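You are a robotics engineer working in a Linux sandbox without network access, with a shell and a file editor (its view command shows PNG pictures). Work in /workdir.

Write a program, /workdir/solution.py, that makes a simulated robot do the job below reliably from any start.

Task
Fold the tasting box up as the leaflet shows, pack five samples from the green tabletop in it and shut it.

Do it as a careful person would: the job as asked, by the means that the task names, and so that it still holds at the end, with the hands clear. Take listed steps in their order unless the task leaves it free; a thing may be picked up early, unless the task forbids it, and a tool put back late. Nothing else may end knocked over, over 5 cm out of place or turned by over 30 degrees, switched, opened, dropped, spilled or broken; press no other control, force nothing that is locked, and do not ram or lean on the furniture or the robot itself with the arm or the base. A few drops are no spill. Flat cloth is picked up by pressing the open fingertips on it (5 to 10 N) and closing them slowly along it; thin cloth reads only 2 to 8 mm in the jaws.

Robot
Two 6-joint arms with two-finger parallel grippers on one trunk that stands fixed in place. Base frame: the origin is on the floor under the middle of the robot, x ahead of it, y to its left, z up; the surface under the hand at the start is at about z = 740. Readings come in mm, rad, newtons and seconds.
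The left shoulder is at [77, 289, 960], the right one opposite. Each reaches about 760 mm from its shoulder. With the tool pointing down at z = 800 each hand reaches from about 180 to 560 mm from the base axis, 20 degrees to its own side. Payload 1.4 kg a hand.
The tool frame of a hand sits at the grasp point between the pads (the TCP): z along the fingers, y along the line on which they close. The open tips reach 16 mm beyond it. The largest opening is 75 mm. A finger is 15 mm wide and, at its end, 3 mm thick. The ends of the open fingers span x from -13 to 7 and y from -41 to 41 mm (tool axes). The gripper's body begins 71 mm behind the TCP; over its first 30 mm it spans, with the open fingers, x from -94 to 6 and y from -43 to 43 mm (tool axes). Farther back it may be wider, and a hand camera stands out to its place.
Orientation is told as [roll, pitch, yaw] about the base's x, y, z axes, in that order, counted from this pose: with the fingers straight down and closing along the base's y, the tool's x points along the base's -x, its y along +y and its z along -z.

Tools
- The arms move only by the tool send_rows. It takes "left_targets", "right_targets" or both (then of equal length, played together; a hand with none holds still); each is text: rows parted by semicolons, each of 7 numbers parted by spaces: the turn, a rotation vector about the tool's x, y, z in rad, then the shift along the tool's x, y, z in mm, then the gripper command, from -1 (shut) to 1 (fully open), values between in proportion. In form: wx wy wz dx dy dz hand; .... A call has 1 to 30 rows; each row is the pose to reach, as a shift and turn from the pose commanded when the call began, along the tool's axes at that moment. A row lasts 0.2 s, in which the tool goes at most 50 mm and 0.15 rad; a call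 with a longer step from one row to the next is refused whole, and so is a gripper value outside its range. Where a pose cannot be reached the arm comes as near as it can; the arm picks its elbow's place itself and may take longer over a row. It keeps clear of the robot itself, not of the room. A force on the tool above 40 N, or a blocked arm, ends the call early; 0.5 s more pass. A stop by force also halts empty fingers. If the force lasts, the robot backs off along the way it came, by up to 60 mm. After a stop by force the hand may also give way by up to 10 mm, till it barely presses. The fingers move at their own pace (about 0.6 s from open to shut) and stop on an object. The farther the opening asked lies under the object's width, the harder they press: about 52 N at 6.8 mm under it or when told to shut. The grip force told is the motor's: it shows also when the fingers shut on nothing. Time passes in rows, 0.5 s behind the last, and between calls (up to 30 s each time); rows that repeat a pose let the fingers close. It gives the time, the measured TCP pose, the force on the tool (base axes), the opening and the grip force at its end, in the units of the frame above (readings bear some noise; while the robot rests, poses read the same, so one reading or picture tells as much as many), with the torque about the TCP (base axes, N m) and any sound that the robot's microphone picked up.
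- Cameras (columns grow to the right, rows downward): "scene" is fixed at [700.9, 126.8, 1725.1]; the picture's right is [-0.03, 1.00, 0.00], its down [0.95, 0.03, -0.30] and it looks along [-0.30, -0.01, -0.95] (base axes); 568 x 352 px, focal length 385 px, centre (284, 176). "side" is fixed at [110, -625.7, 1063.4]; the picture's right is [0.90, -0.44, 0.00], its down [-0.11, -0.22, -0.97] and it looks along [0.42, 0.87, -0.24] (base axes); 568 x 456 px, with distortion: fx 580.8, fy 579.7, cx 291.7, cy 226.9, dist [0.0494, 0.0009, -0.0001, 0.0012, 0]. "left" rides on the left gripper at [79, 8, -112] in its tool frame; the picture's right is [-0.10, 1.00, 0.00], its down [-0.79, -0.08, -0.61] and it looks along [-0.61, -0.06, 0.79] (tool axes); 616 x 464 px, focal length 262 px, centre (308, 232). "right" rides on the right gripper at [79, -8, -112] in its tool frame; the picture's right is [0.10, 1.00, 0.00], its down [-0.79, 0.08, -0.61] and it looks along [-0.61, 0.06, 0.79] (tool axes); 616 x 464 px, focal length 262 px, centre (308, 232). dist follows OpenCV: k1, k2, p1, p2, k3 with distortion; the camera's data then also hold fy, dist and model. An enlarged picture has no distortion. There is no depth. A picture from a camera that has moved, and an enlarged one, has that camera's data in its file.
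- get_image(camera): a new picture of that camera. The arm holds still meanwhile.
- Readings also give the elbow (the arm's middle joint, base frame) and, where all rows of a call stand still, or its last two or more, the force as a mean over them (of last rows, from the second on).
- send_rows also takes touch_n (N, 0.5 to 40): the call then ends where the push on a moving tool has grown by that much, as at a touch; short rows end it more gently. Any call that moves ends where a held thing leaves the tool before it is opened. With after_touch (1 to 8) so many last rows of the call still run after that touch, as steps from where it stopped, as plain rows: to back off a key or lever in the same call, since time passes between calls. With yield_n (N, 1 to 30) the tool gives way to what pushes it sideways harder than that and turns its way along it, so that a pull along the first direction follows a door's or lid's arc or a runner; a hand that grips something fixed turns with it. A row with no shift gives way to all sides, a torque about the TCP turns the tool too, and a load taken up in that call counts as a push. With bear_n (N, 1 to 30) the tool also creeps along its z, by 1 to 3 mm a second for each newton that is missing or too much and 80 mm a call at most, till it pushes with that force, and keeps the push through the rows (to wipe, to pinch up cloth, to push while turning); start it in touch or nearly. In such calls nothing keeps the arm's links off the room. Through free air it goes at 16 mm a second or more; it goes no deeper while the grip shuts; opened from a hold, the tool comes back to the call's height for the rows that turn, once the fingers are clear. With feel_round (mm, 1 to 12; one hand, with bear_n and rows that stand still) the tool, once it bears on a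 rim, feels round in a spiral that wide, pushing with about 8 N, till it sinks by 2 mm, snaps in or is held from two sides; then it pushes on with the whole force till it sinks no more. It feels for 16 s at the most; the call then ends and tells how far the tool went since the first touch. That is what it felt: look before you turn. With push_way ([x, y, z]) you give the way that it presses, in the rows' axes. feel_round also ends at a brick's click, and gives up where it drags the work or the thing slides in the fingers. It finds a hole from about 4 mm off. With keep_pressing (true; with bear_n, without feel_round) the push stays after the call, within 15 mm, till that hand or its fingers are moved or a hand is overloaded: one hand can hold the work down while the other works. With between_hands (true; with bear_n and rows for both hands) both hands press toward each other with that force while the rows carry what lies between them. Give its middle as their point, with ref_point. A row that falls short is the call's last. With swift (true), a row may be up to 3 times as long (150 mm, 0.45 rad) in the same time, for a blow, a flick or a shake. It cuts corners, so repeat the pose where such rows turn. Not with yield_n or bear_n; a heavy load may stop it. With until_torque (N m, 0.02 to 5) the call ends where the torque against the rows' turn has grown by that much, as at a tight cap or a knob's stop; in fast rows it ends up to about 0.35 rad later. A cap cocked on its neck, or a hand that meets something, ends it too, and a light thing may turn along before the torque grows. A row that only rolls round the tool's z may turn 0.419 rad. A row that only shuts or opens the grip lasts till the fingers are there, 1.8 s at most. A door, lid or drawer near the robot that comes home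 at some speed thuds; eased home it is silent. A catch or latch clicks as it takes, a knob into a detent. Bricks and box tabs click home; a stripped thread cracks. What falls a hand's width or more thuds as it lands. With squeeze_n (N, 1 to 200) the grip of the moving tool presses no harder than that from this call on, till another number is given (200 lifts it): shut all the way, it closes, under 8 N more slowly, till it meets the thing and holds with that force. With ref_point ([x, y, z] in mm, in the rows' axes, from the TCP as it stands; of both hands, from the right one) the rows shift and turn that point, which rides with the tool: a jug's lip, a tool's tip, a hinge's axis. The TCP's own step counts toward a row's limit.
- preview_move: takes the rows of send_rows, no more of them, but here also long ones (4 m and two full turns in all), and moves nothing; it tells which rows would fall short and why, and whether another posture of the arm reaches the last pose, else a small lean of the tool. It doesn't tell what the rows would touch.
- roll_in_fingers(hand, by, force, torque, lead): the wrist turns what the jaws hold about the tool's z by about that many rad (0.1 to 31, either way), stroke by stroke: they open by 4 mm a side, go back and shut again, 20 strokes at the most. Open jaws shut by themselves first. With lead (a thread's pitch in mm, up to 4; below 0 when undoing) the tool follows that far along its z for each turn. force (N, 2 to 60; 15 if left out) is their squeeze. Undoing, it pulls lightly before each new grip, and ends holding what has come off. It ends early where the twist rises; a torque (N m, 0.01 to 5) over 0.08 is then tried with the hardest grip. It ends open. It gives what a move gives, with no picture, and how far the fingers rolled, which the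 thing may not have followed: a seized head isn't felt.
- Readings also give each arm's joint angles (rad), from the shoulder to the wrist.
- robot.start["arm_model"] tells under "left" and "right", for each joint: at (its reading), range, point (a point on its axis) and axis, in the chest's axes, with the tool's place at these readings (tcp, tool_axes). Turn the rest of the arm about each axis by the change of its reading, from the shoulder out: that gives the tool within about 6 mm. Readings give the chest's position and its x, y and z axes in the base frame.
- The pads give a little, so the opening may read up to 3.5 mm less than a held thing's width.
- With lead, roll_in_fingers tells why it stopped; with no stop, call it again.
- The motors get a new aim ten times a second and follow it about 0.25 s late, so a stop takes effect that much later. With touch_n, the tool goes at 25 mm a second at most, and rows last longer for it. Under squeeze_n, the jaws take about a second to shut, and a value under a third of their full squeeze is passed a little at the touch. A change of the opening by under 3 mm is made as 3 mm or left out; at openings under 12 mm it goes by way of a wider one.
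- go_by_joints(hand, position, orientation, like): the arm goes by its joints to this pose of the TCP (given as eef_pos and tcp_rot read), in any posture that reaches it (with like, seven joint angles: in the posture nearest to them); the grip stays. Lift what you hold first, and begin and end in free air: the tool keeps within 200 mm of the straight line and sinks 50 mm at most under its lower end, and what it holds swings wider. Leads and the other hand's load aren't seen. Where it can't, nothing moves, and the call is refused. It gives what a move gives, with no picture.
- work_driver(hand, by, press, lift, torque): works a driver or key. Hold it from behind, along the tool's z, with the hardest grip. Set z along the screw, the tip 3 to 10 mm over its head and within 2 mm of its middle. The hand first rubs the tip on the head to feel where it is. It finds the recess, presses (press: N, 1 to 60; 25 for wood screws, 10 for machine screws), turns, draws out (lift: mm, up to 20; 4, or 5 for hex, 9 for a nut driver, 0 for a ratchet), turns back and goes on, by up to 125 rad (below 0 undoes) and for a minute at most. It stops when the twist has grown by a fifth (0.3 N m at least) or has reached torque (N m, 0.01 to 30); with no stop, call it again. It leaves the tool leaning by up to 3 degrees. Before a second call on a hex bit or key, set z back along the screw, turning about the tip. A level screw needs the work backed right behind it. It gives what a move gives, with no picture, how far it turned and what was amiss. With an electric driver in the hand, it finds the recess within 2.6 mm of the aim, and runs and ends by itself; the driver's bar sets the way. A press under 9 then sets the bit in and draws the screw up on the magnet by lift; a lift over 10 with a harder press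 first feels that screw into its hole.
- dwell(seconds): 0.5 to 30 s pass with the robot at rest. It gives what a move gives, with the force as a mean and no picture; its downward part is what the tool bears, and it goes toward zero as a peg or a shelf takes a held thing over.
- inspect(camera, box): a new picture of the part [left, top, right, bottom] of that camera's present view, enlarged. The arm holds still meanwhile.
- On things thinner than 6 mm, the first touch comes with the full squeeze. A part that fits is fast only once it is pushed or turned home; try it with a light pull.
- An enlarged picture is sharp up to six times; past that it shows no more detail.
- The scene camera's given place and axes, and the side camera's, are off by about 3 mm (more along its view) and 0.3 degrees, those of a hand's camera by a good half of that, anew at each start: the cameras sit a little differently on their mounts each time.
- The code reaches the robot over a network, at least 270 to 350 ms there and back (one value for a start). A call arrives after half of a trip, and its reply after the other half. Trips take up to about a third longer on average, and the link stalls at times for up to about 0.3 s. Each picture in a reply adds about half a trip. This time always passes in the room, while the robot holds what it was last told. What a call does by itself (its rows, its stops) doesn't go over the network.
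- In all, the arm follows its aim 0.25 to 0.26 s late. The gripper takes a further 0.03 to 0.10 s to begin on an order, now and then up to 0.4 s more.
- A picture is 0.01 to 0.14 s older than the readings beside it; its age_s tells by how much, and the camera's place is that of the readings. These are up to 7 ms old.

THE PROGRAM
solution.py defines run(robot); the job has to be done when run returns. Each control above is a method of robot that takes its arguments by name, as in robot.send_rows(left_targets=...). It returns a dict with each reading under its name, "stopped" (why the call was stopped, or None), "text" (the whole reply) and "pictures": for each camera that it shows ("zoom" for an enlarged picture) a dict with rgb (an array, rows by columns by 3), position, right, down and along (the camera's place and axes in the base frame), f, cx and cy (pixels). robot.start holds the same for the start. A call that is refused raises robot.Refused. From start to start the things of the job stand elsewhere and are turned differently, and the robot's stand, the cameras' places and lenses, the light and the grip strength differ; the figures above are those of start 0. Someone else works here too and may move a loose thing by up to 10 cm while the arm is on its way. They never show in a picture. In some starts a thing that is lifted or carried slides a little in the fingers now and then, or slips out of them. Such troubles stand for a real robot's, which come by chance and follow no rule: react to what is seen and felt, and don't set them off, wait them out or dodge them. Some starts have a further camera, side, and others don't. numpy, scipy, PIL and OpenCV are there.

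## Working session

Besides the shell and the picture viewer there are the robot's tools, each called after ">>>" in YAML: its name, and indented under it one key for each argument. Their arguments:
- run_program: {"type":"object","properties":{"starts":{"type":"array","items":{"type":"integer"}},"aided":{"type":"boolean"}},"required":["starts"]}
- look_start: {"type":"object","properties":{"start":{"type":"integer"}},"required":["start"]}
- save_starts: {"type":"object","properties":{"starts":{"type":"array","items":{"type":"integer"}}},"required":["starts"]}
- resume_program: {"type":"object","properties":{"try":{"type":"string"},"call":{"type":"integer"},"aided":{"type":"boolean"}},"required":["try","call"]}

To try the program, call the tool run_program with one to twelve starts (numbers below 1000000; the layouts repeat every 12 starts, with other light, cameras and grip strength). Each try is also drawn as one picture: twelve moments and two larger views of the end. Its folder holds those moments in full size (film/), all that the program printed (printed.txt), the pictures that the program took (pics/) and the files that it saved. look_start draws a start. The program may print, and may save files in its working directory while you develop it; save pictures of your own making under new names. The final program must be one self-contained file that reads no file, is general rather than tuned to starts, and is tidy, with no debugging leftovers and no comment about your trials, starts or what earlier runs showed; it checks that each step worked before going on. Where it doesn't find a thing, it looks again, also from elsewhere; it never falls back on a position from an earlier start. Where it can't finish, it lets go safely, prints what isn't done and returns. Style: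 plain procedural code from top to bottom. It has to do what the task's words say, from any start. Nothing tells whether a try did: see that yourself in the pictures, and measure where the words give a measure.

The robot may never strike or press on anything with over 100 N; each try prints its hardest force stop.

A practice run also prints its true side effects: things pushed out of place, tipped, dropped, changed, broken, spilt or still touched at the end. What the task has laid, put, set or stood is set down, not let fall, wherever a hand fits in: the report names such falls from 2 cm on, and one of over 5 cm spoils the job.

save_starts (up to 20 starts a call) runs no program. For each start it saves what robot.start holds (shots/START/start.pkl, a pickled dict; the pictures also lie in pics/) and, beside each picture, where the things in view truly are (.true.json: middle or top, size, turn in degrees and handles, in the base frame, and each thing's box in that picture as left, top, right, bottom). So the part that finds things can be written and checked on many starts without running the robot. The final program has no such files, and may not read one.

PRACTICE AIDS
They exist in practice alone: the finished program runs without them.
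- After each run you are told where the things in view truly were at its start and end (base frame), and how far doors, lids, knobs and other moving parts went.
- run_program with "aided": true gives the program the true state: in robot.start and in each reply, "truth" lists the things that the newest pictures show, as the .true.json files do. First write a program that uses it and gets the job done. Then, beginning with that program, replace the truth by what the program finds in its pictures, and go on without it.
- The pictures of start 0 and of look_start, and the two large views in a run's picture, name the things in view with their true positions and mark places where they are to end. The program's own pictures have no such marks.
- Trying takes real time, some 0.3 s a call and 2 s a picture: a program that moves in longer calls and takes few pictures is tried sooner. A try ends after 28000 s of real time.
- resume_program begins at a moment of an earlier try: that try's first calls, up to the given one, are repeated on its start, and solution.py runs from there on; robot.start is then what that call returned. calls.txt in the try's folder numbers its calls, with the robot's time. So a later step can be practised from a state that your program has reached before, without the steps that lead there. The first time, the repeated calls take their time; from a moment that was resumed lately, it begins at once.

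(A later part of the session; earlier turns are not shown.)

```bash
cd /workdir
f() { sed -n "/==== .* $2/,\$p" runs/070_start$1/verb.txt | sed -E 's/\{.*//; s/ \(the readings.*//' | cut -c1-175; }; grep -n "place" runs/070_start219/verb.txt | cut -c1-120; f 219 turn_ears_in | grep -v "settle\|pinch\|come_to_rest\|dwell" | head -90
```

```text
88: 296 place ns=70 x=415 y=220 yaw=18 room 36
148: 498 place ns=66 fs=81 x=430 y=200 yaw=0 room 31
161: 540 place ns=75 fs=82 x=415 y=200 yaw=0 room 34
190: 646 place ns=75 nfe=80 nbe=80 fs=83 fbe=80 x=415 y=200 yaw=0 room 34
 540 ==== #214 turn_ears_in
 540 place ns=75 fs=82 x=415 y=200 yaw=0 room 34
 543 #217 look l moved 0: ns=75 fs=82 x=429 y=200 yaw=1 
 551 #221 look l moved 4: ns=75 fs=82 x=419 y=200 yaw=0 
 554   #222 work_on_ears r[-142 -681  198] e[-1 -1  3] F[0 0 0] w75.0 N0 
 566   #227 work_on_ears r[  74 -171    1] e[-4 -3 -2] F[-8 -5 13] w0.0 N43 
 568 #230 look l moved 0: ns=75 fs=82 x=419 y=200 yaw=0 
 578   #232 turn_ear l[-80 -48  28] e[-1 -2  6] F[ 4 -4  1] w2.2 N57 
 589 #237 look l moved 3: ns=74 nfe=80 nbe=1 fs=82 x=416 y=200 yaw=1 
 599   #239 turn_ear l[-77  45  27] e[2 0 5] F[ 5 -1  3] w2.1 N56 
 617 #244 look l moved 1: ns=75 nfe=80 nbe=80 fs=79 fbe=-1 x=416 y=200 yaw=1 
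 627   #246 turn_ear l[74 43 29] e[4 2 2] F[ 9 -1  0] w2.1 N57 
 640   #248 work_on_ears l[60 78 77] e[ 4  2 -1] F[-2  1 -4] w30.1 N0 r[  76 -169    2] e[-3 -1 -1] F[5 1 2] w0.0 N44 
 640 UNREACHABLE right rise 649 travel 693 [498.  33. 790.] (array([0.5, 1.3, 0.5, 1.1, 1.1, 0.1]), np.float64(0.03152237417597121))
 643   #249 let_go r[  73 -192   73] e[ -2   2 -17] F[ 4  3 -2] w22.0 N0 
 646   #250 let_go l[ 60  79 121] e[ 4  2 -2] F[ 0 -1 -3] w52.1 N0 
 646 #251 look moved 2: ns=75 nfe=80 nbe=80 fs=83 fbe=80 x=418 y=199 yaw=0 
 646 place ns=75 nfe=80 nbe=80 fs=83 fbe=80 x=415 y=200 yaw=0 room 34
 648   #252 work_on_ears r[  73 -191   74] e[ -2   1 -16] F[ 7  3 -1] w22.0 N0 
 656   #254 work_on_ears r[ -77 -172    3] e[-2 -4  0] F[-3 -3 16] w0.0 N43 
 660 #257 look l moved 2: ns=80 nfe=80 nbe=80 fs=81 ffe=-1 fbe=81 x=420 y=200 yaw=1 
 670   #259 turn_ear l[ 71 -41  26] e[ 0  0 -1] F[10 -3  0] w2.1 N57 
 676   #261 work_on_ears l[ 59 -79  76] e[ 4 -2 -2] F[ 0  0 -3] w30.1 N0 r[ -77 -168    6] e[1 0 3] F[-3 -3  5] w0.0 N44 
 682 #264 look l moved 2: ns=75 nfe=80 nbe=80 fs=84 ffe=79 fbe=85 x=422 y=200 yaw=-0 
 682 ==== #264 fold_front
 687 #267 look l moved 0: ns=75 nfe=82 nbe=80 fs=84 ffe=78 fbe=85 x=422 y=201 yaw=-0 
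 707 #273 look r moved 13: front=36 top=3 inner=2 ns=83 nfe=82 nbe=80 fs=80 ffe=78 fbe=86 x=447 y=206 yaw=3 
 712 #276 look r moved 11: front=36 top=2 inner=2 ns=85 nfe=82 nbe=80 fs=80 ffe=79 fbe=85 x=437 y=122 yaw=-0 
 722   #278 roll_front r[ 33 -75  31] e[-2 -5 -9] F[-2 -2  7] w59.8 N1 
 722 UNREACHABLE right stroke 1431 roll_front 1463 [471.  54. 770.] (array([0.7, 1.4, 0.2, 1.3, 1.8, 0.6]), np.float64(-0.08634259321956052))
 725   #279 let_go r[ 20 -80  72] e[ 0 -4 -8] F[-4 -4 -1] w74.9 N0 
 728   #280 let_go l[-94  56 110] e[ 5 -2  0] F[-1 -2 -3] w24.0 N0 
 728 #281 look moved 1: front=90 top=74 inner=105 ns=82 nfe=82 nbe=80 fs=85 ffe=79 fbe=85 x=437 y=123 yaw=-0 
 730 #284 look r moved 7: front=51 top=49 inner=60 ns=79 nfe=82 nbe=80 fs=83 ffe=69 fbe=83 x=443 y=126 yaw=1 
 733 #287 look l moved 0: front=50 top=47 inner=58 ns=78 nfe=82 nbe=80 fs=84 ffe=69 fbe=83 x=443 y=126 yaw=1 
 741 #291 look r moved 3: front=51 top=47 inner=60 ns=84 nfe=82 nbe=80 fs=84 ffe=69 fbe=87 x=444 y=93 yaw=1 
 751   #293 roll_front r[ 29 -66  27] e[ -6   4 -13] F[-1  0  6] w60.0 N1 
 751 #294 send_rows STOP stopped in row 8 (right hand): the held thing left the tool; the commanded pose is now the measured one 
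 757   #295 let_go r[ 26 -63  48] e[  0  -1 -22] F[ 3  2 -2] w48.8 N1 
 760   #296 let_go l[-94  56 108] e[ 3 -3 -2] F[-1 -1 -4] w24.0 N0 
 760 #297 look moved 5: front=91 top=74 inner=105 ns=87 nfe=82 nbe=80 fs=88 ffe=69 fbe=87 x=441 y=90 yaw=0 
 763 #301 look r moved 4: front=51 top=52 inner=62 ns=80 nfe=82 nbe=80 fs=84 ffe=64 fbe=85 x=442 y=93 yaw=1 
 767 #305 look l moved 0: front=48 top=50 inner=61 ns=81 nfe=82 nbe=80 fs=85 ffe=64 fbe=85 x=442 y=93 yaw=1 
 775 #309 look r moved 2: front=52 top=42 inner=45 ns=85 nfe=82 nbe=80 fs=84 ffe=64 fbe=84 x=440 y=92 yaw=1 
 784   #311 roll_front r[ 15 -95  -4] e[-20 -25 -45] F[ 1 -1  0] w60.5 N0 
 784 UNREACHABLE right stroke 1431 roll_front 1463 [476.  25. 770.] (array([0.6, 1.4, 0.2, 1.3, 1.7, 0.5]), np.float64(-0.06915667469919753))
 787   #312 let_go r[ 13 -86  44] e[4 6 4] F[ 2  3 -2] w75.0 N0 
 790   #313 let_go l[-92  60 109] e[ 1 -2 -1] F[ 0 -2 -4] w24.1 N0 
 790 #314 look moved 10: front=52 top=48 inner=61 ns=77 nfe=82 nbe=80 fs=82 ffe=64 fbe=84 x=446 y=100 yaw=1 
 792 #317 look l moved 1: front=52 top=54 inner=67 ns=76 nfe=82 nbe=80 fs=81 ffe=64 fbe=83 x=446 y=100 yaw=1 
 800 #321 look r moved 13: front=45 top=50 inner=61 ns=85 nfe=82 nbe=80 fs=81 ffe=64 fbe=84 x=450 y=77 yaw=-1 
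 809   #323 roll_front r[ 36 -54  45] e[ 1 16  5] F[ 3  4 11] w60.2 N2 
 809 #324 send_rows STOP stopped in row 2 (right hand): the force on the tool passed its limit at 40 N
 814   #325 let_go r[ 16 -74  58] e[ -1   0 -12] F[ 1 -1 -2] w75.0 N0 
 817   #326 let_go l[-92  61 109] e[ 5 -2 -1] F[ 0 -1 -3] w24.0 N0 
 817 #327 look moved 5: front=52 top=50 inner=61 ns=77 nfe=82 nbe=80 fs=84 ffe=64 fbe=83 x=453 y=81 yaw=-0 
 817 STUCK folding the front wall
 820   #328 let_go r[  1 -82  91] e[ -4  -4 -23] F[ 0 -2 -2] w75.0 N0 
 822   #329 let_go l[-99  77 148] e[ 2 -1 -3] F[-1  0 -4] w46.0 N0 
```

```bash
cd /workdir; f() { sed -n "/==== .* $2/,\$p" runs/070_start$1/verb.txt | sed -E 's/\{.*//; s/ \(the readings.*//' | cut -c1-175; }; f 223 fold_front | grep -v "settle\|pinch\|dwell" | head -70
```

```text
 622 ==== #234 fold_front
 628   #235 come_to_rest l[-102   44   70] e[1 2 0] F[ 6 -2 -1] w49.9 N0 
 628 #237 look l moved 0: front=-1 ns=82 nfe=81 nbe=80 fs=84 ffe=82 fbe=85 x=401 y=164 yaw=1 
 647   #241 come_to_rest l[-88  44  20] e[9 2 5] F[ 0  2 22] w2.2 N60 r[  36 -200  100] e[ 1 -1 -1] F[ 8  2 -3] w74.8 N0 
 647 #243 look r moved 11: front=40 top=1 inner=2 ns=82 nfe=81 nbe=80 fs=79 ffe=82 fbe=83 x=412 y=167 yaw=4 
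 652   #244 come_to_rest l[-102   47   20] e[3 2 5] F[ 0  5 20] w2.0 N60 r[  35 -198   63] e[-1 -1  1] F[1 0 2] w16.5 N0 
 652 #246 look r moved 10: front=40 inner=1 ns=82 nfe=81 nbe=80 fs=79 ffe=83 fbe=83 x=403 y=62 yaw=1 
 662   #248 roll_front r[ 33 -76  35] e[-2 -6 -5] F[-5 -4  8] w60.3 N1 
 665   #249 roll_front r[ 30 -73  11] e[-5  0 -5] F[ 8  9 -3] w8.4 N60 
 665 #250 send_rows STOP stopped in row 8 (left hand): the force on the tool passed its limit at 40 N
 671   #251 let_go r[ 34 -69 111] e[8 5 1] F[ 0  0 -4] w30.4 N0 
 674   #252 let_go l[-87  55 112] e[ 8 -5  2] F[-2 -1 -3] w24.0 N0 
 674 #253 look moved 4: front=54 top=50 inner=61 ns=82 nfe=81 nbe=80 fs=85 ffe=83 fbe=84 x=405 y=58 yaw=1 
 678   #255 come_to_rest l[-105   45   67] e[-3  3 -3] F[1 1 3] w49.9 N0 
 678 #257 look l moved 0: front=54 top=52 inner=61 ns=84 nfe=82 nbe=80 fs=84 ffe=83 fbe=84 x=405 y=58 yaw=1 
 684   #259 regain l[-102   43   17] e[-5  1  2] F[-5  0 16] w2.0 N60 
 687   #261 come_to_rest l[-102   44   17] e[-5  2  2] F[-4  0 15] w2.0 N60 r[  38 -200   61] e[ 2 -4  0] F[0 0 2] w16.5 N0 
 687 #263 look r moved 7: front=52 top=44 inner=63 ns=84 nfe=82 nbe=80 fs=83 ffe=83 fbe=83 x=398 y=57 yaw=1 
 696   #265 roll_front r[ 10 -98  10] e[-25 -28 -31] F[-7 -5  2] w60.1 N0 
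 700   #266 roll_front r[ 16 -77  30] e[-19  -4  14] F[4 5 5] w3.3 N17 
 704   #267 lead_tabs_in r[ 28 -74  34] e[-7 -1  6] F[-5 -4 -2] w2.2 N60 
 707   #268 lead_tabs_in r[ 24 -76  27] e[-11  -3   9] F[-1  2 28] w2.4 N32 
 708   #269 lead_tabs_in r[ 24 -76  27] e[-11  -3   9] F[ 1  3 29] w2.4 N25 
 710   #270 lead_tabs_in r[ 24 -76  26] e[-11  -3   8] F[-4  0 28] w2.6 N18 
 712   #271 lead_tabs_in r[ 25 -76  25] e[-10  -3   7] F[-1  0 28] w2.6 N13 
 716   #272 lead_tabs_in r[ 30 -75  33] e[-5 -2  5] F[-2  0 -2] w2.2 N60 
 719   #273 lead_tabs_in r[ 26 -77  25] e[-9 -4  7] F[ 0  2 27] w2.4 N31 
 721   #274 lead_tabs_in r[ 26 -77  25] e[-9 -4  7] F[ 0  0 27] w2.4 N25 
 723   #275 lead_tabs_in r[ 26 -77  25] e[-9 -4  7] F[-1  2 26] w2.6 N18 
 725   #276 lead_tabs_in r[ 26 -77  25] e[-9 -4  7] F[ 0  2 26] w2.6 N12 
 728   #277 come_to_rest r[ 40 -84  69] e[  5 -11  -3] F[ 0 -2 -4] w29.7 N0 
 728 #279 look r moved 5: front=59 top=41 inner=61 ns=84 nfe=82 nbe=80 fs=78 ffe=83 fbe=82 x=404 y=57 yaw=2 
 732   #280 come_to_rest l[-96  46  17] e[-2  1  2] F[-1  0 15] w2.0 N60 r[  38 -199   59] e[ 3 -2 -3] F[2 0 3] w17.6 N0 
 738   #284 let_go r[  25 -220  106] e[-1  0 -4] F[ 0  1 -5] w39.6 N0 
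 741   #285 let_go l[-87  61 109] e[ 7 -2 -1] F[-1  0 -3] w24.0 N0 
 747   #286 come_to_rest l[-107  430  194] e[ 1  3 -1] F[-5 -5 -2] w74.8 N0 r[-146 -535  195] e[-3 -3  0] F[ 6 -4  2] w74.8 N0 
 747 #287 look r moved 3: front=43 top=50 inner=61 ns=84 nfe=82 nbe=80 fs=76 ffe=83 fbe=83 x=406 y=58 yaw=1 
 767   #290 roll_front r[  11 -100    8] e[-24 -30 -32] F[-8 -7  1] w59.6 N0 
 771   #291 roll_front r[ 35 -78  14] e[ 0 -5 -2] F[ 5  5 -2] w0.0 N41 
 775   #292 lead_tabs_in r[ 36 -76  26] e[ 1 -3 -2] F[ 1  0 -4] w0.0 N46 
 778   #293 lead_tabs_in r[ 19 -88  -2] e[-16 -15 -20] F[-1 -2 18] w0.0 N46 
 780   #294 lead_tabs_in r[ 20 -88  -2] e[-15 -15 -20] F[-2 -2 18] w0.0 N46 
 781   #295 lead_tabs_in r[ 20 -88  -2] e[-15 -15 -20] F[-1 -1 17] w0.0 N46 
 783   #296 lead_tabs_in r[ 20 -88  -2] e[-15 -15 -20] F[-1 -1 18] w0.0 N46 
 787   #297 lead_tabs_in r[ 44 -80  29] e[ 9 -7  1] F[ 5  2 -2] w0.0 N46 
 790   #298 lead_tabs_in r[ 23 -92  -2] e[-12 -19 -20] F[ 5  3 20] w0.0 N46 
 792   #299 lead_tabs_in r[ 23 -92  -2] e[-12 -19 -20] F[ 4  2 19] w0.0 N46 
 794   #300 lead_tabs_in r[ 23 -92  -2] e[-12 -19 -20] F[ 5  1 19] w0.0 N46 
 796   #301 lead_tabs_in r[ 23 -92  -2] e[-12 -19 -20] F[ 5  3 19] w0.0 N46 
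 799   #302 come_to_rest r[ 38 -82  70] e[ 3 -9 -2] F[ 0  0 -4] w29.9 N0 
 805   #306 let_go r[ 28 -75 113] e[ 3 -2 -3] F[ 0 -2 -4] w51.9 N0 
 810   #307 come_to_rest l[-114  429  195] e[3 5 0] F[-2 -3  0] w74.8 N0 r[-140 -538  194] e[-3 -2 -1] F[ 6 -4  2] w75.0 N0 
 810 #308 look r moved 83: front=45 top=45 inner=59 ns=84 nfe=82 nbe=80 fs=77 ffe=82 fbe=83 x=404 y=141 yaw=5 
 816   #309 come_to_rest l[-103   42   69] e[ 0  0 -1] F[ 6  0 -1] w49.7 N0 
 816 #311 look l moved 1: front=46 top=43 inner=58 ns=81 nfe=82 nbe=80 fs=76 ffe=82 fbe=82 x=404 y=141 yaw=5 
 824   #313 come_to_rest l[-97  46  17] e[-1  4  2] F[-3  4 20] w2.0 N60 r[  34 -193   61] e[-1  3  0] F[ 0 -1  3] w15.4 N0 
 824 #315 look r moved 2: front=46 top=47 inner=58 ns=81 nfe=82 nbe=80 fs=77 ffe=82 fbe=81 x=402 y=66 yaw=5 
 833   #317 roll_front r[ 39 -59  54] e[ 4 11 14] F[-5 -5 14] w60.3 N1 
 834   #318 roll_front r[ 38 -60  51] e[ 2 10 10] F[-2 -2 17] w60.3 N2 
 836   #319 roll_front r[ 36 -61  47] e[1 9 6] F[-1 -1 21] w60.5 N3 
 837   #320 roll_front r[ 34 -61  42] e[-1  9  2] F[ 1  0 23] w60.5 N3 
 840   #321 let_go r[ 27 -72 105] e[ 2  0 -5] F[ 0  0 -4] w75.0 N0 
 843   #322 let_go l[-91  55 109] e[ 4 -4 -1] F[-1  0 -4] w24.0 N0 
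 843 #323 look moved 6: front=52 top=46 inner=61 ns=81 nfe=82 nbe=80 fs=84 ffe=82 fbe=81 x=407 y=68 yaw=5 
 846   #324 come_to_rest l[-108   43   67] e[-5  1 -3] F[0 2 3] w49.9 N0 
 846 #326 look l moved 1: front=52 top=42 inner=59 ns=81 nfe=82 nbe=80 fs=84 ffe=82 fbe=82 x=406 y=68 yaw=5 
 852   #328 come_to_rest l[-102   43   18] e[-6  1  3] F[-6 -2 20] w2.0 N60 r[  37 -205   60] e[ 1 -8 -2] F[0 0 3] w15.6 N0 
 852 #330 look r moved 7: front=52 top=43 inner=60 ns=81 nfe=82 nbe=80 fs=84 ffe=82 fbe=81 x=400 y=66 yaw=6 
 862   #332 roll_front r[ 30 -70  21] e[ -5   0 -19] F[-3 -2  4] w60.3 N1 
 865   #333 roll_front r[ 25 -73   4] e[-10   0 -12] F[ 8  9 -4] w8.4 N54 
```

```bash
cd /workdir; wc -l dev/final/*.py; cat dev/final/f_fold.py
```

```text
  182 dev/final/a_kin.py
   97 dev/final/b_box.py
  214 dev/final/c_vision.py
  238 dev/final/d_motion.py
  269 dev/final/e_look.py
  525 dev/final/f_fold.py
  182 dev/final/g_lid.py
  489 dev/final/h_pack.py
   46 dev/final/i_run.py
 2242 total
# ---------------------------------------------------------------- steps 2 to 5: sides, ears, front wall

def let_go():
    """Drops what is queued, stops pushing, opens the jaws and draws the hands up, clear of the work and each other."""
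    for hand, arm in S.arm.items():
        if arm.rows:
            forget_rows(hand)
    for hand in (R, L):
        for aside in (0, 0, 25, 40):
            arm = S.arm[hand]
            try:
                if hand == R and S.picked is not None:
                    put_back()
                if hand == R and S.grip is not None:
                    release_tray()
                elif tip_height(here(hand)) < 170 or arm.width < 10 or aside:
                    glide(hand, shift(0, aside * SIGN[hand], 0) @ arm.aim, rows=2)
                    wait(hand, 3, min(75, opening(hand) + 22))
                    if reachable(hand, arm.aim @ shift(0, 0, -45), 0):
                        glide(hand, arm.aim @ shift(0, 0, -45), 15)
                    rise(hand, 110)
                play(200)
                break
            except Halted:
                forget_rows(hand)
                S.grip = None if hand == R else S.grip


def persist(what, is_done, action, tries=4):
    """Repeats an action till it has worked."""
    for _ in range(tries):
        if is_done():
            return
        try:
            action()
        except Halted as why:
            print(f'{what}: {why}; looking again')
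            let_go()
            look(unsure=S.doubt)
    if not is_done():
        raise Stuck(what)


def pinch(hand):
    wait(hand, 4, 0)
    play(200)
    if not holds_card(hand):
        raise Halted('the card was missed')


def side(s):
    return END[s] + ' side'


def astride(s, x, z, lean=0, width=75, box=None):
    """The left hand's jaws across side s: the inner fingertip x outside the crease, the tool leaning inward."""
    return tool((s * (SIDE_U + x), 10, z), -90, (-s * lean, 0), fingertip(-s, width), frame_of(box or S.box))


def side_spread(s):
    """How far out from its crease the side's edge stands."""
    angle = np.radians(S.box[side(s)])
    return SIDE_HEIGHT * np.cos(angle) + CARD / 2 * np.sin(angle)


def stands_safe(box, spare=0):
    """Whether the blank's centre of gravity lies well within the tabletop."""
    return over_table(0, 65, box) > 34 + 4 * spare


def can_raise(s, box, spare=0):
    """Whether the side is in reach with its crease on the table; a flat one's edge must not lie along the table's edge."""
    on_the_brink = box[side(s)] < 15 and -8 - spare < over_table(s * 147, 10, box) < 14 + spare
    return (stands_safe(box, spare) and over_table(s * SIDE_U, 10, box) > spare - 4 and not on_the_brink
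            and all(reachable(L, astride(s, *how, box), 0.02 + spare / 70 + 0.13 * (how[2] > 0))
                    for how in ((-17, 0, -2, 75), (-17, 66, 0, 75), (-17, 0, 27, 50), (-48, 0, 25, 24))))


def ear_grip(s, e, angle, box=None):
    """The left hand's pinch, from above, on an ear that is turned in by this angle."""
    frame = frame_of(box or S.box)
    reach, z, yaw = (30, 22, 90 * e) if s == NEAR else (44, 27, -90 * e)
    return (turn_about(apply(frame, (s * SIDE_U, e * EAR_V, 0)), Z, s * e * angle)
            @ tool((s * SIDE_U, e * (EAR_V + reach), z), yaw, at=(0, 0, 16), frame=frame))


def rock_side(s):
    """Catches the side's edge on one pad while the other fingertip presses the floor, and rocks the hand inward."""
    depth = min(30, 68 - side_spread(s))
    width = depth + side_spread(s) + 7
    overhang = -over_table(s * (SIDE_U + width - depth), 10)
    on_table = overhang < 5
    lean = -12 if overhang > 14 and reachable(L, astride(s, -depth, 0, -14), 0.05) else -2 if on_table else -5

    def pressing(T, inner, outer):
        return sum(wrench(T, -force * Z, apply(T, fingertip(k, width))) for k, force in ((-s, inner), (s, outer * on_table)))

    glide(L, astride(s, -depth, 40, lean, width), 20, width=width)
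    glide(L, astride(s, -depth, 12, lean, width), 10)
    wait(L, 2)
    glide(L, astride(s, -depth, 3, lean, width), 3)
    glide(L, push=pressing(S.arm[L].aim, 4, 3))
    wait(L, 1)
    play()
    width -= 7
    T = astride(s, -depth, 0, lean, width)
    glide(L, T, 3, push=pressing(T, 18, 5), width=0)
    wait(L, 6)
    play(14)
    x = stance(s)[0]
    most = next((lean for lean in range(37, 19, -2) if reachable(L, astride(s, x, 0, lean, 50), 0.14)), 19)
    for lean in np.linspace(lean + 12, most, 4):
        width, slant, force = opening(L) - 2, np.radians(max(0, lean - 20) * 0.7), np.interp(lean, (20, 50), (19, 11))
        glide(L, astride(s, x, 0, lean, width), 10, 0.028, force * way(s * np.sin(slant), 0, -np.cos(slant)),
              at=fingertip(-s, width))
        play()
        if S.reply['left_grasp_force'] < 2 or opening(L) < 30:
            break
    glide(L, push=-6 * Z, at=fingertip(-s, width))
    width = min(75, opening(L) + 14)
    glide(L, astride(s, x, 3, lean, width), rows=3, width=width, at=fingertip(-s, width))
    glide(L, astride(s, x, 8), 8, width=75)


def crease_side(s, further):
    """Pulls the half-raised side over toward the fingertip that presses the floor, and holds it there to set."""
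    depth, inner = min(SIDE_HEIGHT - 5, 75 - side_spread(s)), fingertip(-s, 75)
    glide(L, astride(s, 9 - depth, 65), 20, width=75)
    wait(L, 1)
    glide(L, astride(s, 9 - depth, 14), 10)
    glide(L, astride(s, -2 - depth, 11), 4)
    wait(L, 1)
    glide(L, astride(s, -2 - depth, 3), 3)
    glide(L, push=-16 * Z, at=inner, rows=2)
    wait(L, 1)
    play()
    x = stance(s)[0]
    widths = np.linspace(70, np.clip(-x / 1.33 - 6, 22, 30) - further, 11)
    for lean, width in zip((2, 4, 7, 11, 15, 19, 22, 25, 25, 25, 25), widths):
        glide(L, astride(s, x, 1, lean, width), 10, 0.1, -16 * Z, width, 2, fingertip(-s, width))
    wait(L, 3)
    play(200)
    dwell(10)
    leave_side(s, x, 1, 25, widths[-1])


def leave_side(s, x, z, lean, width):
    """From this stance, opens the jaws and stands the hand up about the inner fingertip, which keeps the blank in place."""
    for lean, width in np.linspace((lean, width), (0, 75), 6)[1:]:
        glide(L, astride(s, x, z, lean, width), 15, push=-5 * Z, width=width, at=fingertip(-s, width))
    glide(L, astride(s, x, z + 7), rows=2)
    glide(L, astride(s, x + 6, max(z, 66)), 20)


def stance(s):
    """How the left hand stands across a side: its inner fingertip's x and z, its lean and its opening."""
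    T = inv(frame_of(S.box)) @ here(L)
    u, _, z = apply(T, fingertip(-s, opening(L)))
    return s * u - SIDE_U, max(z, 1), np.degrees(np.arcsin(s * T[0, 2])), opening(L)


def raise_side(s):
    """Works on a side, with a look before each stroke, till it stands up by itself.

    The far one has to stand the steeper, since no hand holds it while the front wall is rolled over its ear."""
    name, creases = side(s), 0
    S.doubt = (name,)
    for _ in range(14):
        travel(L, astride(s, -20, 66), 66, 75)
        moved = look(L, unsure=S.doubt)
        S.set[name] = creases > 0 and S.box[name] > (77.5 if s == FAR and creases < 5 else 73)
        if moved > 25 or S.set[name] or not can_raise(s, S.box, -2):
            return
        try:
            if S.box[name] < 42:
                rock_side(s)
                S.box[name] += 12
            else:
                crease_side(s, min(6, 3.5 * creases - 3.5) if creases else 0)
                creases, S.box[name] = creases + 1, 80
        except Halted as why:
            print(f'raising the {name}: {why}; looking again')
            forget_rows(L)
            leave_side(s, *stance(s))


def is_up(s):
    return S.set.get(side(s), False) and S.box[side(s)] > 60


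def side_grip(s, v=0, lean=0, box=None):
    return tool((s * SIDE_U, v, 15), -90, (0, lean), frame=frame_of(box or S.box))


def take_side(s, v=0, lean=0):
    """The left hand pinches a raised side from above."""
    travel(L, hovering(L, side_grip(s, v, lean), way(s * 6, 0, 55)), 70, 50)
    if look(L) > 15:
        raise Halted('the box has moved')
    glide(L, hovering(L, side_grip(s, v, lean), way(s * 6, 0, 55)))
    glide(L, shift(way(s * 6, 0, 0)) @ side_grip(s, v, lean), 15)
    glide(L, side_grip(s, v, lean), rows=3, width=0)
    pinch(L)


def best_place(suits, handiest):
    """The place nearest to the handiest one (x, y, yaw) at which the box has room and that suits with the most to spare."""
    x, y, yaw = handiest
    offsets = sorted(block(range(-30, 80, 5), range(-40, 100, 10), (0, 6, -6) if yaw > 30 else [0]).tolist(),
                     key=lambda by: np.linalg.norm(np.multiply(by, (1, 0.5, 3))))
    places = [{**S.box, 'x': x + dx, 'y': y + dy, 'yaw': yaw + turn} for dx, dy, turn in offsets]
    rooms = [room_around(box) * stands_safe(box) for box in places]
    for least, spare in ((26, 7), (14, 4), (5, 2), (2, 0)):
        for box, room in zip(places, rooms):
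            if room > least and suits(box, spare):
                return box
    raise Stuck('no room for the box on the table')


def route(goal):
    """A place on the way to the goal, by which the box keeps clearest of other things."""
    def between(a, b, part):
        return {**a, **{key: a[key] + (b[key] - a[key]) * part for key in PLACE}}

    def room(via):
        return min(room_around(between(a, b, part)) for a, b in ((S.box, via), (via, goal)) for part in (0.2, 0.4, 0.6, 0.8))

    return max([between(S.box, goal, 0.5), {**S.box, 'y': goal['y']}, {**goal, 'y': S.box['y']},
                {**S.box, 'y': goal['y'], 'yaw': goal['yaw']}], key=lambda via: min(room(via), 20))


def slide(goal):
    """Presses the box's floor with the shut fingers and slides it to the goal, without turning it."""
    def on_floor(box, z=3):
        return tool((-20, 35, z), -90, (-lean, lean / 2), frame=frame_of(box))

    S.doubt, via = (), route(goal)
    lean = lean_to_reach(L, lambda lean: tool((-20, 35, 70), -90, (-lean, lean / 2)))
    travel(L, on_floor(S.box, 70), 70, 0)
    if look(L) > 15:
        return
    glide(L, on_floor(S.box, 14), 15)
    glide(L, on_floor(S.box), 4)
    glide(L, push=-8 * Z, rows=2)
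    for box in (via, goal):
        ahead = on_floor(box)[:3, 3] - S.arm[L].aim[:3, 3]
        push = 5 * ahead / (np.linalg.norm(ahead) + 2) - 8 * Z
        glide(L, push=push, rows=2)
        glide(L, on_floor(box), 10, push=push)
    wait(L, 2)
    glide(L, rows=2)
    rise(L, 70)
    S.box.update({key: goal[key] for key in PLACE})
    look(L)


def carry(goal, s):
    """Moves the box to the goal by a raised side."""
    S.doubt, via = (), route(goal)
    take_side(s)
    for box in (S.box, via, goal):
        glide(L, shift(0, 0, 4) @ side_grip(s, box=box), 15, 0.06)
    glide(L, side_grip(s, box=goal), 4)
    wait(L, 2)
    wait(L, 3, 40)
    rise(L, 75)
    S.box.update({key: goal[key] for key in PLACE})
    look(L)


def move_box(goal):
    """Carries the box by the raised side that is best in reach, or else slides it."""
    def spare(s):
        return min(joints_for(L, shift(0, 0, up) @ side_grip(s, box=box))[1] for box in (S.box, goal) for up in (0, 55))

    sides = [s for s in END if is_up(s) and spare(s) > 0.03]
    if sides:
        carry(goal, max(sides, key=spare))
    else:
        slide({**goal, 'yaw': S.box['yaw']})


def is_near(goal, mm, degrees):
    return distance(S.box, goal) < mm and abs(S.box['yaw'] - goal['yaw']) < degrees


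def work_on_sides():
    down = [s for s in (FAR, NEAR) if not is_up(s)]
    ready = [s for s in down if can_raise(s, S.box)]
    if ready:
        raise_side(max(ready, key=lambda s: S.box[side(s)] > 8))
    elif len(down) == 1:
        move_box(best_place(lambda box, spare: can_raise(down[0], box, spare), (395, 160, 0)))
    else:
        slide(best_place(lambda box, spare: can_raise(FAR, box, spare), (395, 160, S.box['yaw'])))


def raise_sides():
    persist('raising the sides', lambda: is_up(NEAR) and is_up(FAR), work_on_sides, 20)


def is_handy(box, spare=0):
    """Whether the ears and the front wall can be folded with the box at this place."""
    return over_table(-75, -168, box) > 2 + spare / 2 and reachable(L, ear_grip(FAR, -1, 24, box), 0.03 + spare / 100)


def bring_to_work_place():
    goal = best_place(is_handy, (395, 160, 0))
    persist('moving the box', lambda: is_near(goal, 14, 5) and is_handy(S.box), lambda: move_box(goal))


def ear(s, e):
    return f"{END[s]} {'front' if e < 0 else 'back'} ear"


def press_strip(s):
    """The right hand presses the inner wall's strip, at this end, to the table."""
    point, yaw, lean = ((78, -168), 20, (3, -32)) if s == FAR else ((-75, -168), 135, (-15, -38))
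    lean = next(((lean[0] - more, lean[1]) for more in range(0, 40, 3)
                 if reachable(R, tool((*point, 40), yaw, (lean[0] - more, lean[1])))), lean)
    travel(R, tool((*point, 40), yaw, lean), 70, 0)
    glide(R, tool((*point, 14), yaw, lean), 15)
    settle(R)
    glide(R, tool((*point, 3), yaw, lean), 5)
    glide(R, push=-12 * Z, rows=3)


def turn_ear(s, e):
    """The left hand pinches an ear from above and turns it in about its upright crease, far enough for it to stay."""
    def turned(angle):
        return ear_grip(s, e, angle)

    name, S.doubt, top = ear(s, e), (ear(s, e),), 148 if s == NEAR else 141
    first = next((a for a in range(int(np.clip(S.box[name], 0, 60)), 63, 3) if reachable(L, turned(a), 0.04)), 24)
    out = way(s * (7 + 0.4 * max(0, first - S.box[name])), 0, 0)
    travel(L, hovering(L, turned(first), out + 55 * Z), 75, 56)
    if look(L) > 15:
        raise Halted('the box has moved')
    glide(L, hovering(L, turned(first), out + 55 * Z))
    glide(L, shift(out) @ turned(first), 15)
    glide(L, turned(first), rows=3, width=0)
    pinch(L)
    for angle in np.linspace(first, top, 11)[1:]:
        glide(L, turned(angle))
    wait(L, 3)
    dwell(8 if e > 0 else 1)
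    held = holds_card(L)
    for angle in np.linspace(top, 85, 5)[1:]:
        glide(L, turned(angle))
    wait(L, 1)
    wait(L, 3, 30)
    rise(L, 78)
    S.box[name] = 80 if held else 35


def work_on_ears():
    bring_to_work_place()
    holder = None
    for s, e in ((NEAR, -1), (NEAR, 1), (FAR, 1), (FAR, -1)):
        if S.box[ear(s, e)] < 60:
            if holder != (NEAR if (s, e) == (FAR, -1) else FAR):
                holder = NEAR if (s, e) == (FAR, -1) else FAR
                glide(R, rows=2)
                play()
                press_strip(holder)
                play()
            turn_ear(s, e)
    glide(R, rows=2)
    play()
    travel(R, tool((0, -230, 110), 0, (-15, -25)), 70, 75)
    look(L, unsure=EARS)


EARS = [ear(s, e) for s in END for e in (-1, 1)]


def turn_ears_in():
    persist('turning the ears in', lambda: min(S.box[name] for name in EARS) > 60, work_on_ears)


def raise_front():
    """The left hand tips the blank up so that a right finger gets under the front strip, which it then swings up."""
    def under(v, z, u=35):
        return tool((u, v, z), 0, (-back, -45), fingertip(-1, 75))

    S.doubt = ('front',)
    take_side(NEAR, 42, 23)
    S.box['x'] += max(0, 8 - over_table(-SIDE_U, 42))
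    back = lean_to_reach(R, lambda lean: tool((35, -68, 74), 0, (-lean, -45), fingertip(-1, 75)))
    grip = side_grip(NEAR, 42, 23)
    glide(L, shift(way(24, 0, 100)) @ grip, 15)
    travel(R, under(-255, 60, 5), 70, 75)
    together()
    glide(R, under(-215, 40, 5), 20)
    glide(R, under(-195, 32, 5), 12)
    glide(R, under(-165, 32, 5), 12)
    wait(R, 1)
    together()
    glide(L, grip, rows=12)
    glide(R, under(-150, 32), rows=12)
    glide(L, push=-15 * Z, rows=2)
    together()
    for angle in np.radians((45, 60, 75, 90)):
        normal = np.array([0, np.sin(angle), np.cos(angle)])
        _, v, z = (0, -WALL_V, 1.5) + 72 * np.array([0, -np.cos(angle), np.sin(angle)]) - 1.5 * normal
        glide(R, under(v, z), 8, push=way(*3 * normal), at=fingertip(-1, 75))
    wait(R, 2)
    for v, z in ((-120, 62), (-185, 55), (-225, 75)):
        glide(R, under(v, z), 14)
    wait(R, 2)
    S.box['front'] = 40
    look(R, unsure=S.doubt)


def roll_front():
    """A right finger rolls the strip over the ears and down inside, while the left hand holds the near side upright."""
    def leading(v, z, lean, width):
        return tool((35, v, z), 0, (-back, lean), fingertip(1, width))

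    def stroke(v, z, lean, width, inward, up):
        glide(R, leading(v, z, lean, width), 7, push=way(0, inward, up), width=width, at=fingertip(1, width))
        wait(R, int(v > -100))

    if not (S.arm[L].width == 0 and holds_card(L)):
        take_side(NEAR, 42, 23)
    grip, start = inv(frame_of(S.box)) @ S.arm[L].aim, S.box['y']
    while S.box['y'] > 70 and room_around({**S.box, 'y': S.box['y'] - 5}, 32) > 18:
        S.box['y'] -= 5
    if S.box['y'] < start:
        glide(L, shift(0, 0, 3) @ S.arm[L].aim, rows=2)
        glide(L, shift(0, 0, 3) @ frame_of(S.box) @ grip, 12)
    glide(L, frame_of(S.box) @ grip, push=-15 * Z, rows=3)
    travel(R, tool((35, -190, 66), 0, (-13, -32), fingertip(1, 16)), 80, 16)
    together()
    look(R, unsure=S.doubt)
    back = lean_to_reach(R, lambda lean: tool((35, -42, 60), 0, (-lean, -5), fingertip(1, 56)), 13)
    if S.box['inner'] < 30:
        stages = ((-185, 58, -32, 16, 0, 0), (-158, 56, -32, 16, 0, 0), (-135, 68, -30, 34, 1, 1), (-108, 80, -28, 56, 1.5, 0.5),
                  (-82, 86, -25, 56, 3, 0), (-62, 84, -22, 56, 3, -2), (-47, 74, -16, 56, 2, -5), (-40, 60, -8, 60, 0, -7))
    else:
        stages = ((-140, 75, -36, 75, 0, 0), (-70, 71, -36, 75, 2, 0), (-34, 70, -36, 60, 4, 0), (-38, 56, -20, 52, 3, -4))
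    for stage in stages:
        stroke(*stage)
    for force in (9, 15, 20, 24):
        stroke(-40, 42, -3, 60, -1, -force)
        play()
        if apply(inv(frame_of(S.box)) @ here(R), fingertip(1, 60))[2] < 42:
            break
    else:
        raise Halted('the inner wall does not go down')
    S.box.update(FRONT_SHAPES[-1])
    for stage in ((-45, 30, 0, 46, 0, -9), (-51, 20, 0, 35, 0, -7), (-56, 14, 0, 27, 0, -5)):
        stroke(*stage)
    glide(R, on_front(16), 3, width=0)
    wait(R, 4)
    play(200)


def on_front(z, yaw=0):
    back = lean_to_reach(R, lambda lean: tool((35, -73, 66), 0, (-lean, 0)), 13)
    return tool((35, -73, z), yaw, (-back, 0))


def lead_tabs_in():
    """Pinches the doubled wall, which sets the tabs over their slots, and pushes down while the pinch slackens and slips."""
    wait(R, 3, 22)
    glide(R, on_front(28), 8)
    wait(R, 2)
    wait(R, 4, 0)
    play(200)
    glide(R, on_front(18), 2, push=-22 * Z, rows=6)
    for squeeze in (32, 24, 17, 12):
        wait(R, 5)
        play(squeeze)
        if 'click' in S.heard or tip_height(here(R)) < -5:
            break
    glide(R, on_front(12), rows=3)


def press_tabs_home():
    glide(R, on_front(68, 70), width=0)
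    settle(R)
    for z, force in ((54, 4), (52, 16), (51, 23)):
        if 'click' not in S.heard:
            glide(R, on_front(z, 70), 2, push=-force * Z, rows=2)
            wait(R, 3)
            play()
    glide(R, on_front(68, 70), 8, rows=3)


def work_on_front():
    if S.box['front'] < 22:
        return raise_front()
    S.heard, S.doubt = '', ('front',)
    if S.box['front'] < 75:
        roll_front()
    else:
        travel(R, on_front(70), 70, 36)
        look(R, unsure=S.doubt)
        if S.box['front'] < 75:
            return
        glide(R, on_front(28), 10)
    for _ in range(2):
        if 'click' not in S.heard:
            lead_tabs_in()
    wait(R, 3, 30)
    glide(R, on_front(72), 15)
    if 'click' not in S.heard:
        look(R, unsure=S.doubt)
        if S.box['front'] < 75:
            return
        press_tabs_home()
    if 'click' in S.heard:
        S.locked = {'front': 90, 'top': 83, 'inner': 97, **{name: 90 for s in END for name in (side(s), ear(s, -1))}}
        S.box.update(S.locked)
    travel(R, tool((30, -170, 110), 0, (-15, -25)), 80, 30)
    together()
    glide(L, rows=2)
    wait(L, 3, 30)
    rise(L, 80)
    look(L, R, unsure=() if S.locked else S.doubt)


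def fold_front():
    persist('folding the front wall', lambda: S.locked, work_on_front, 7)
```

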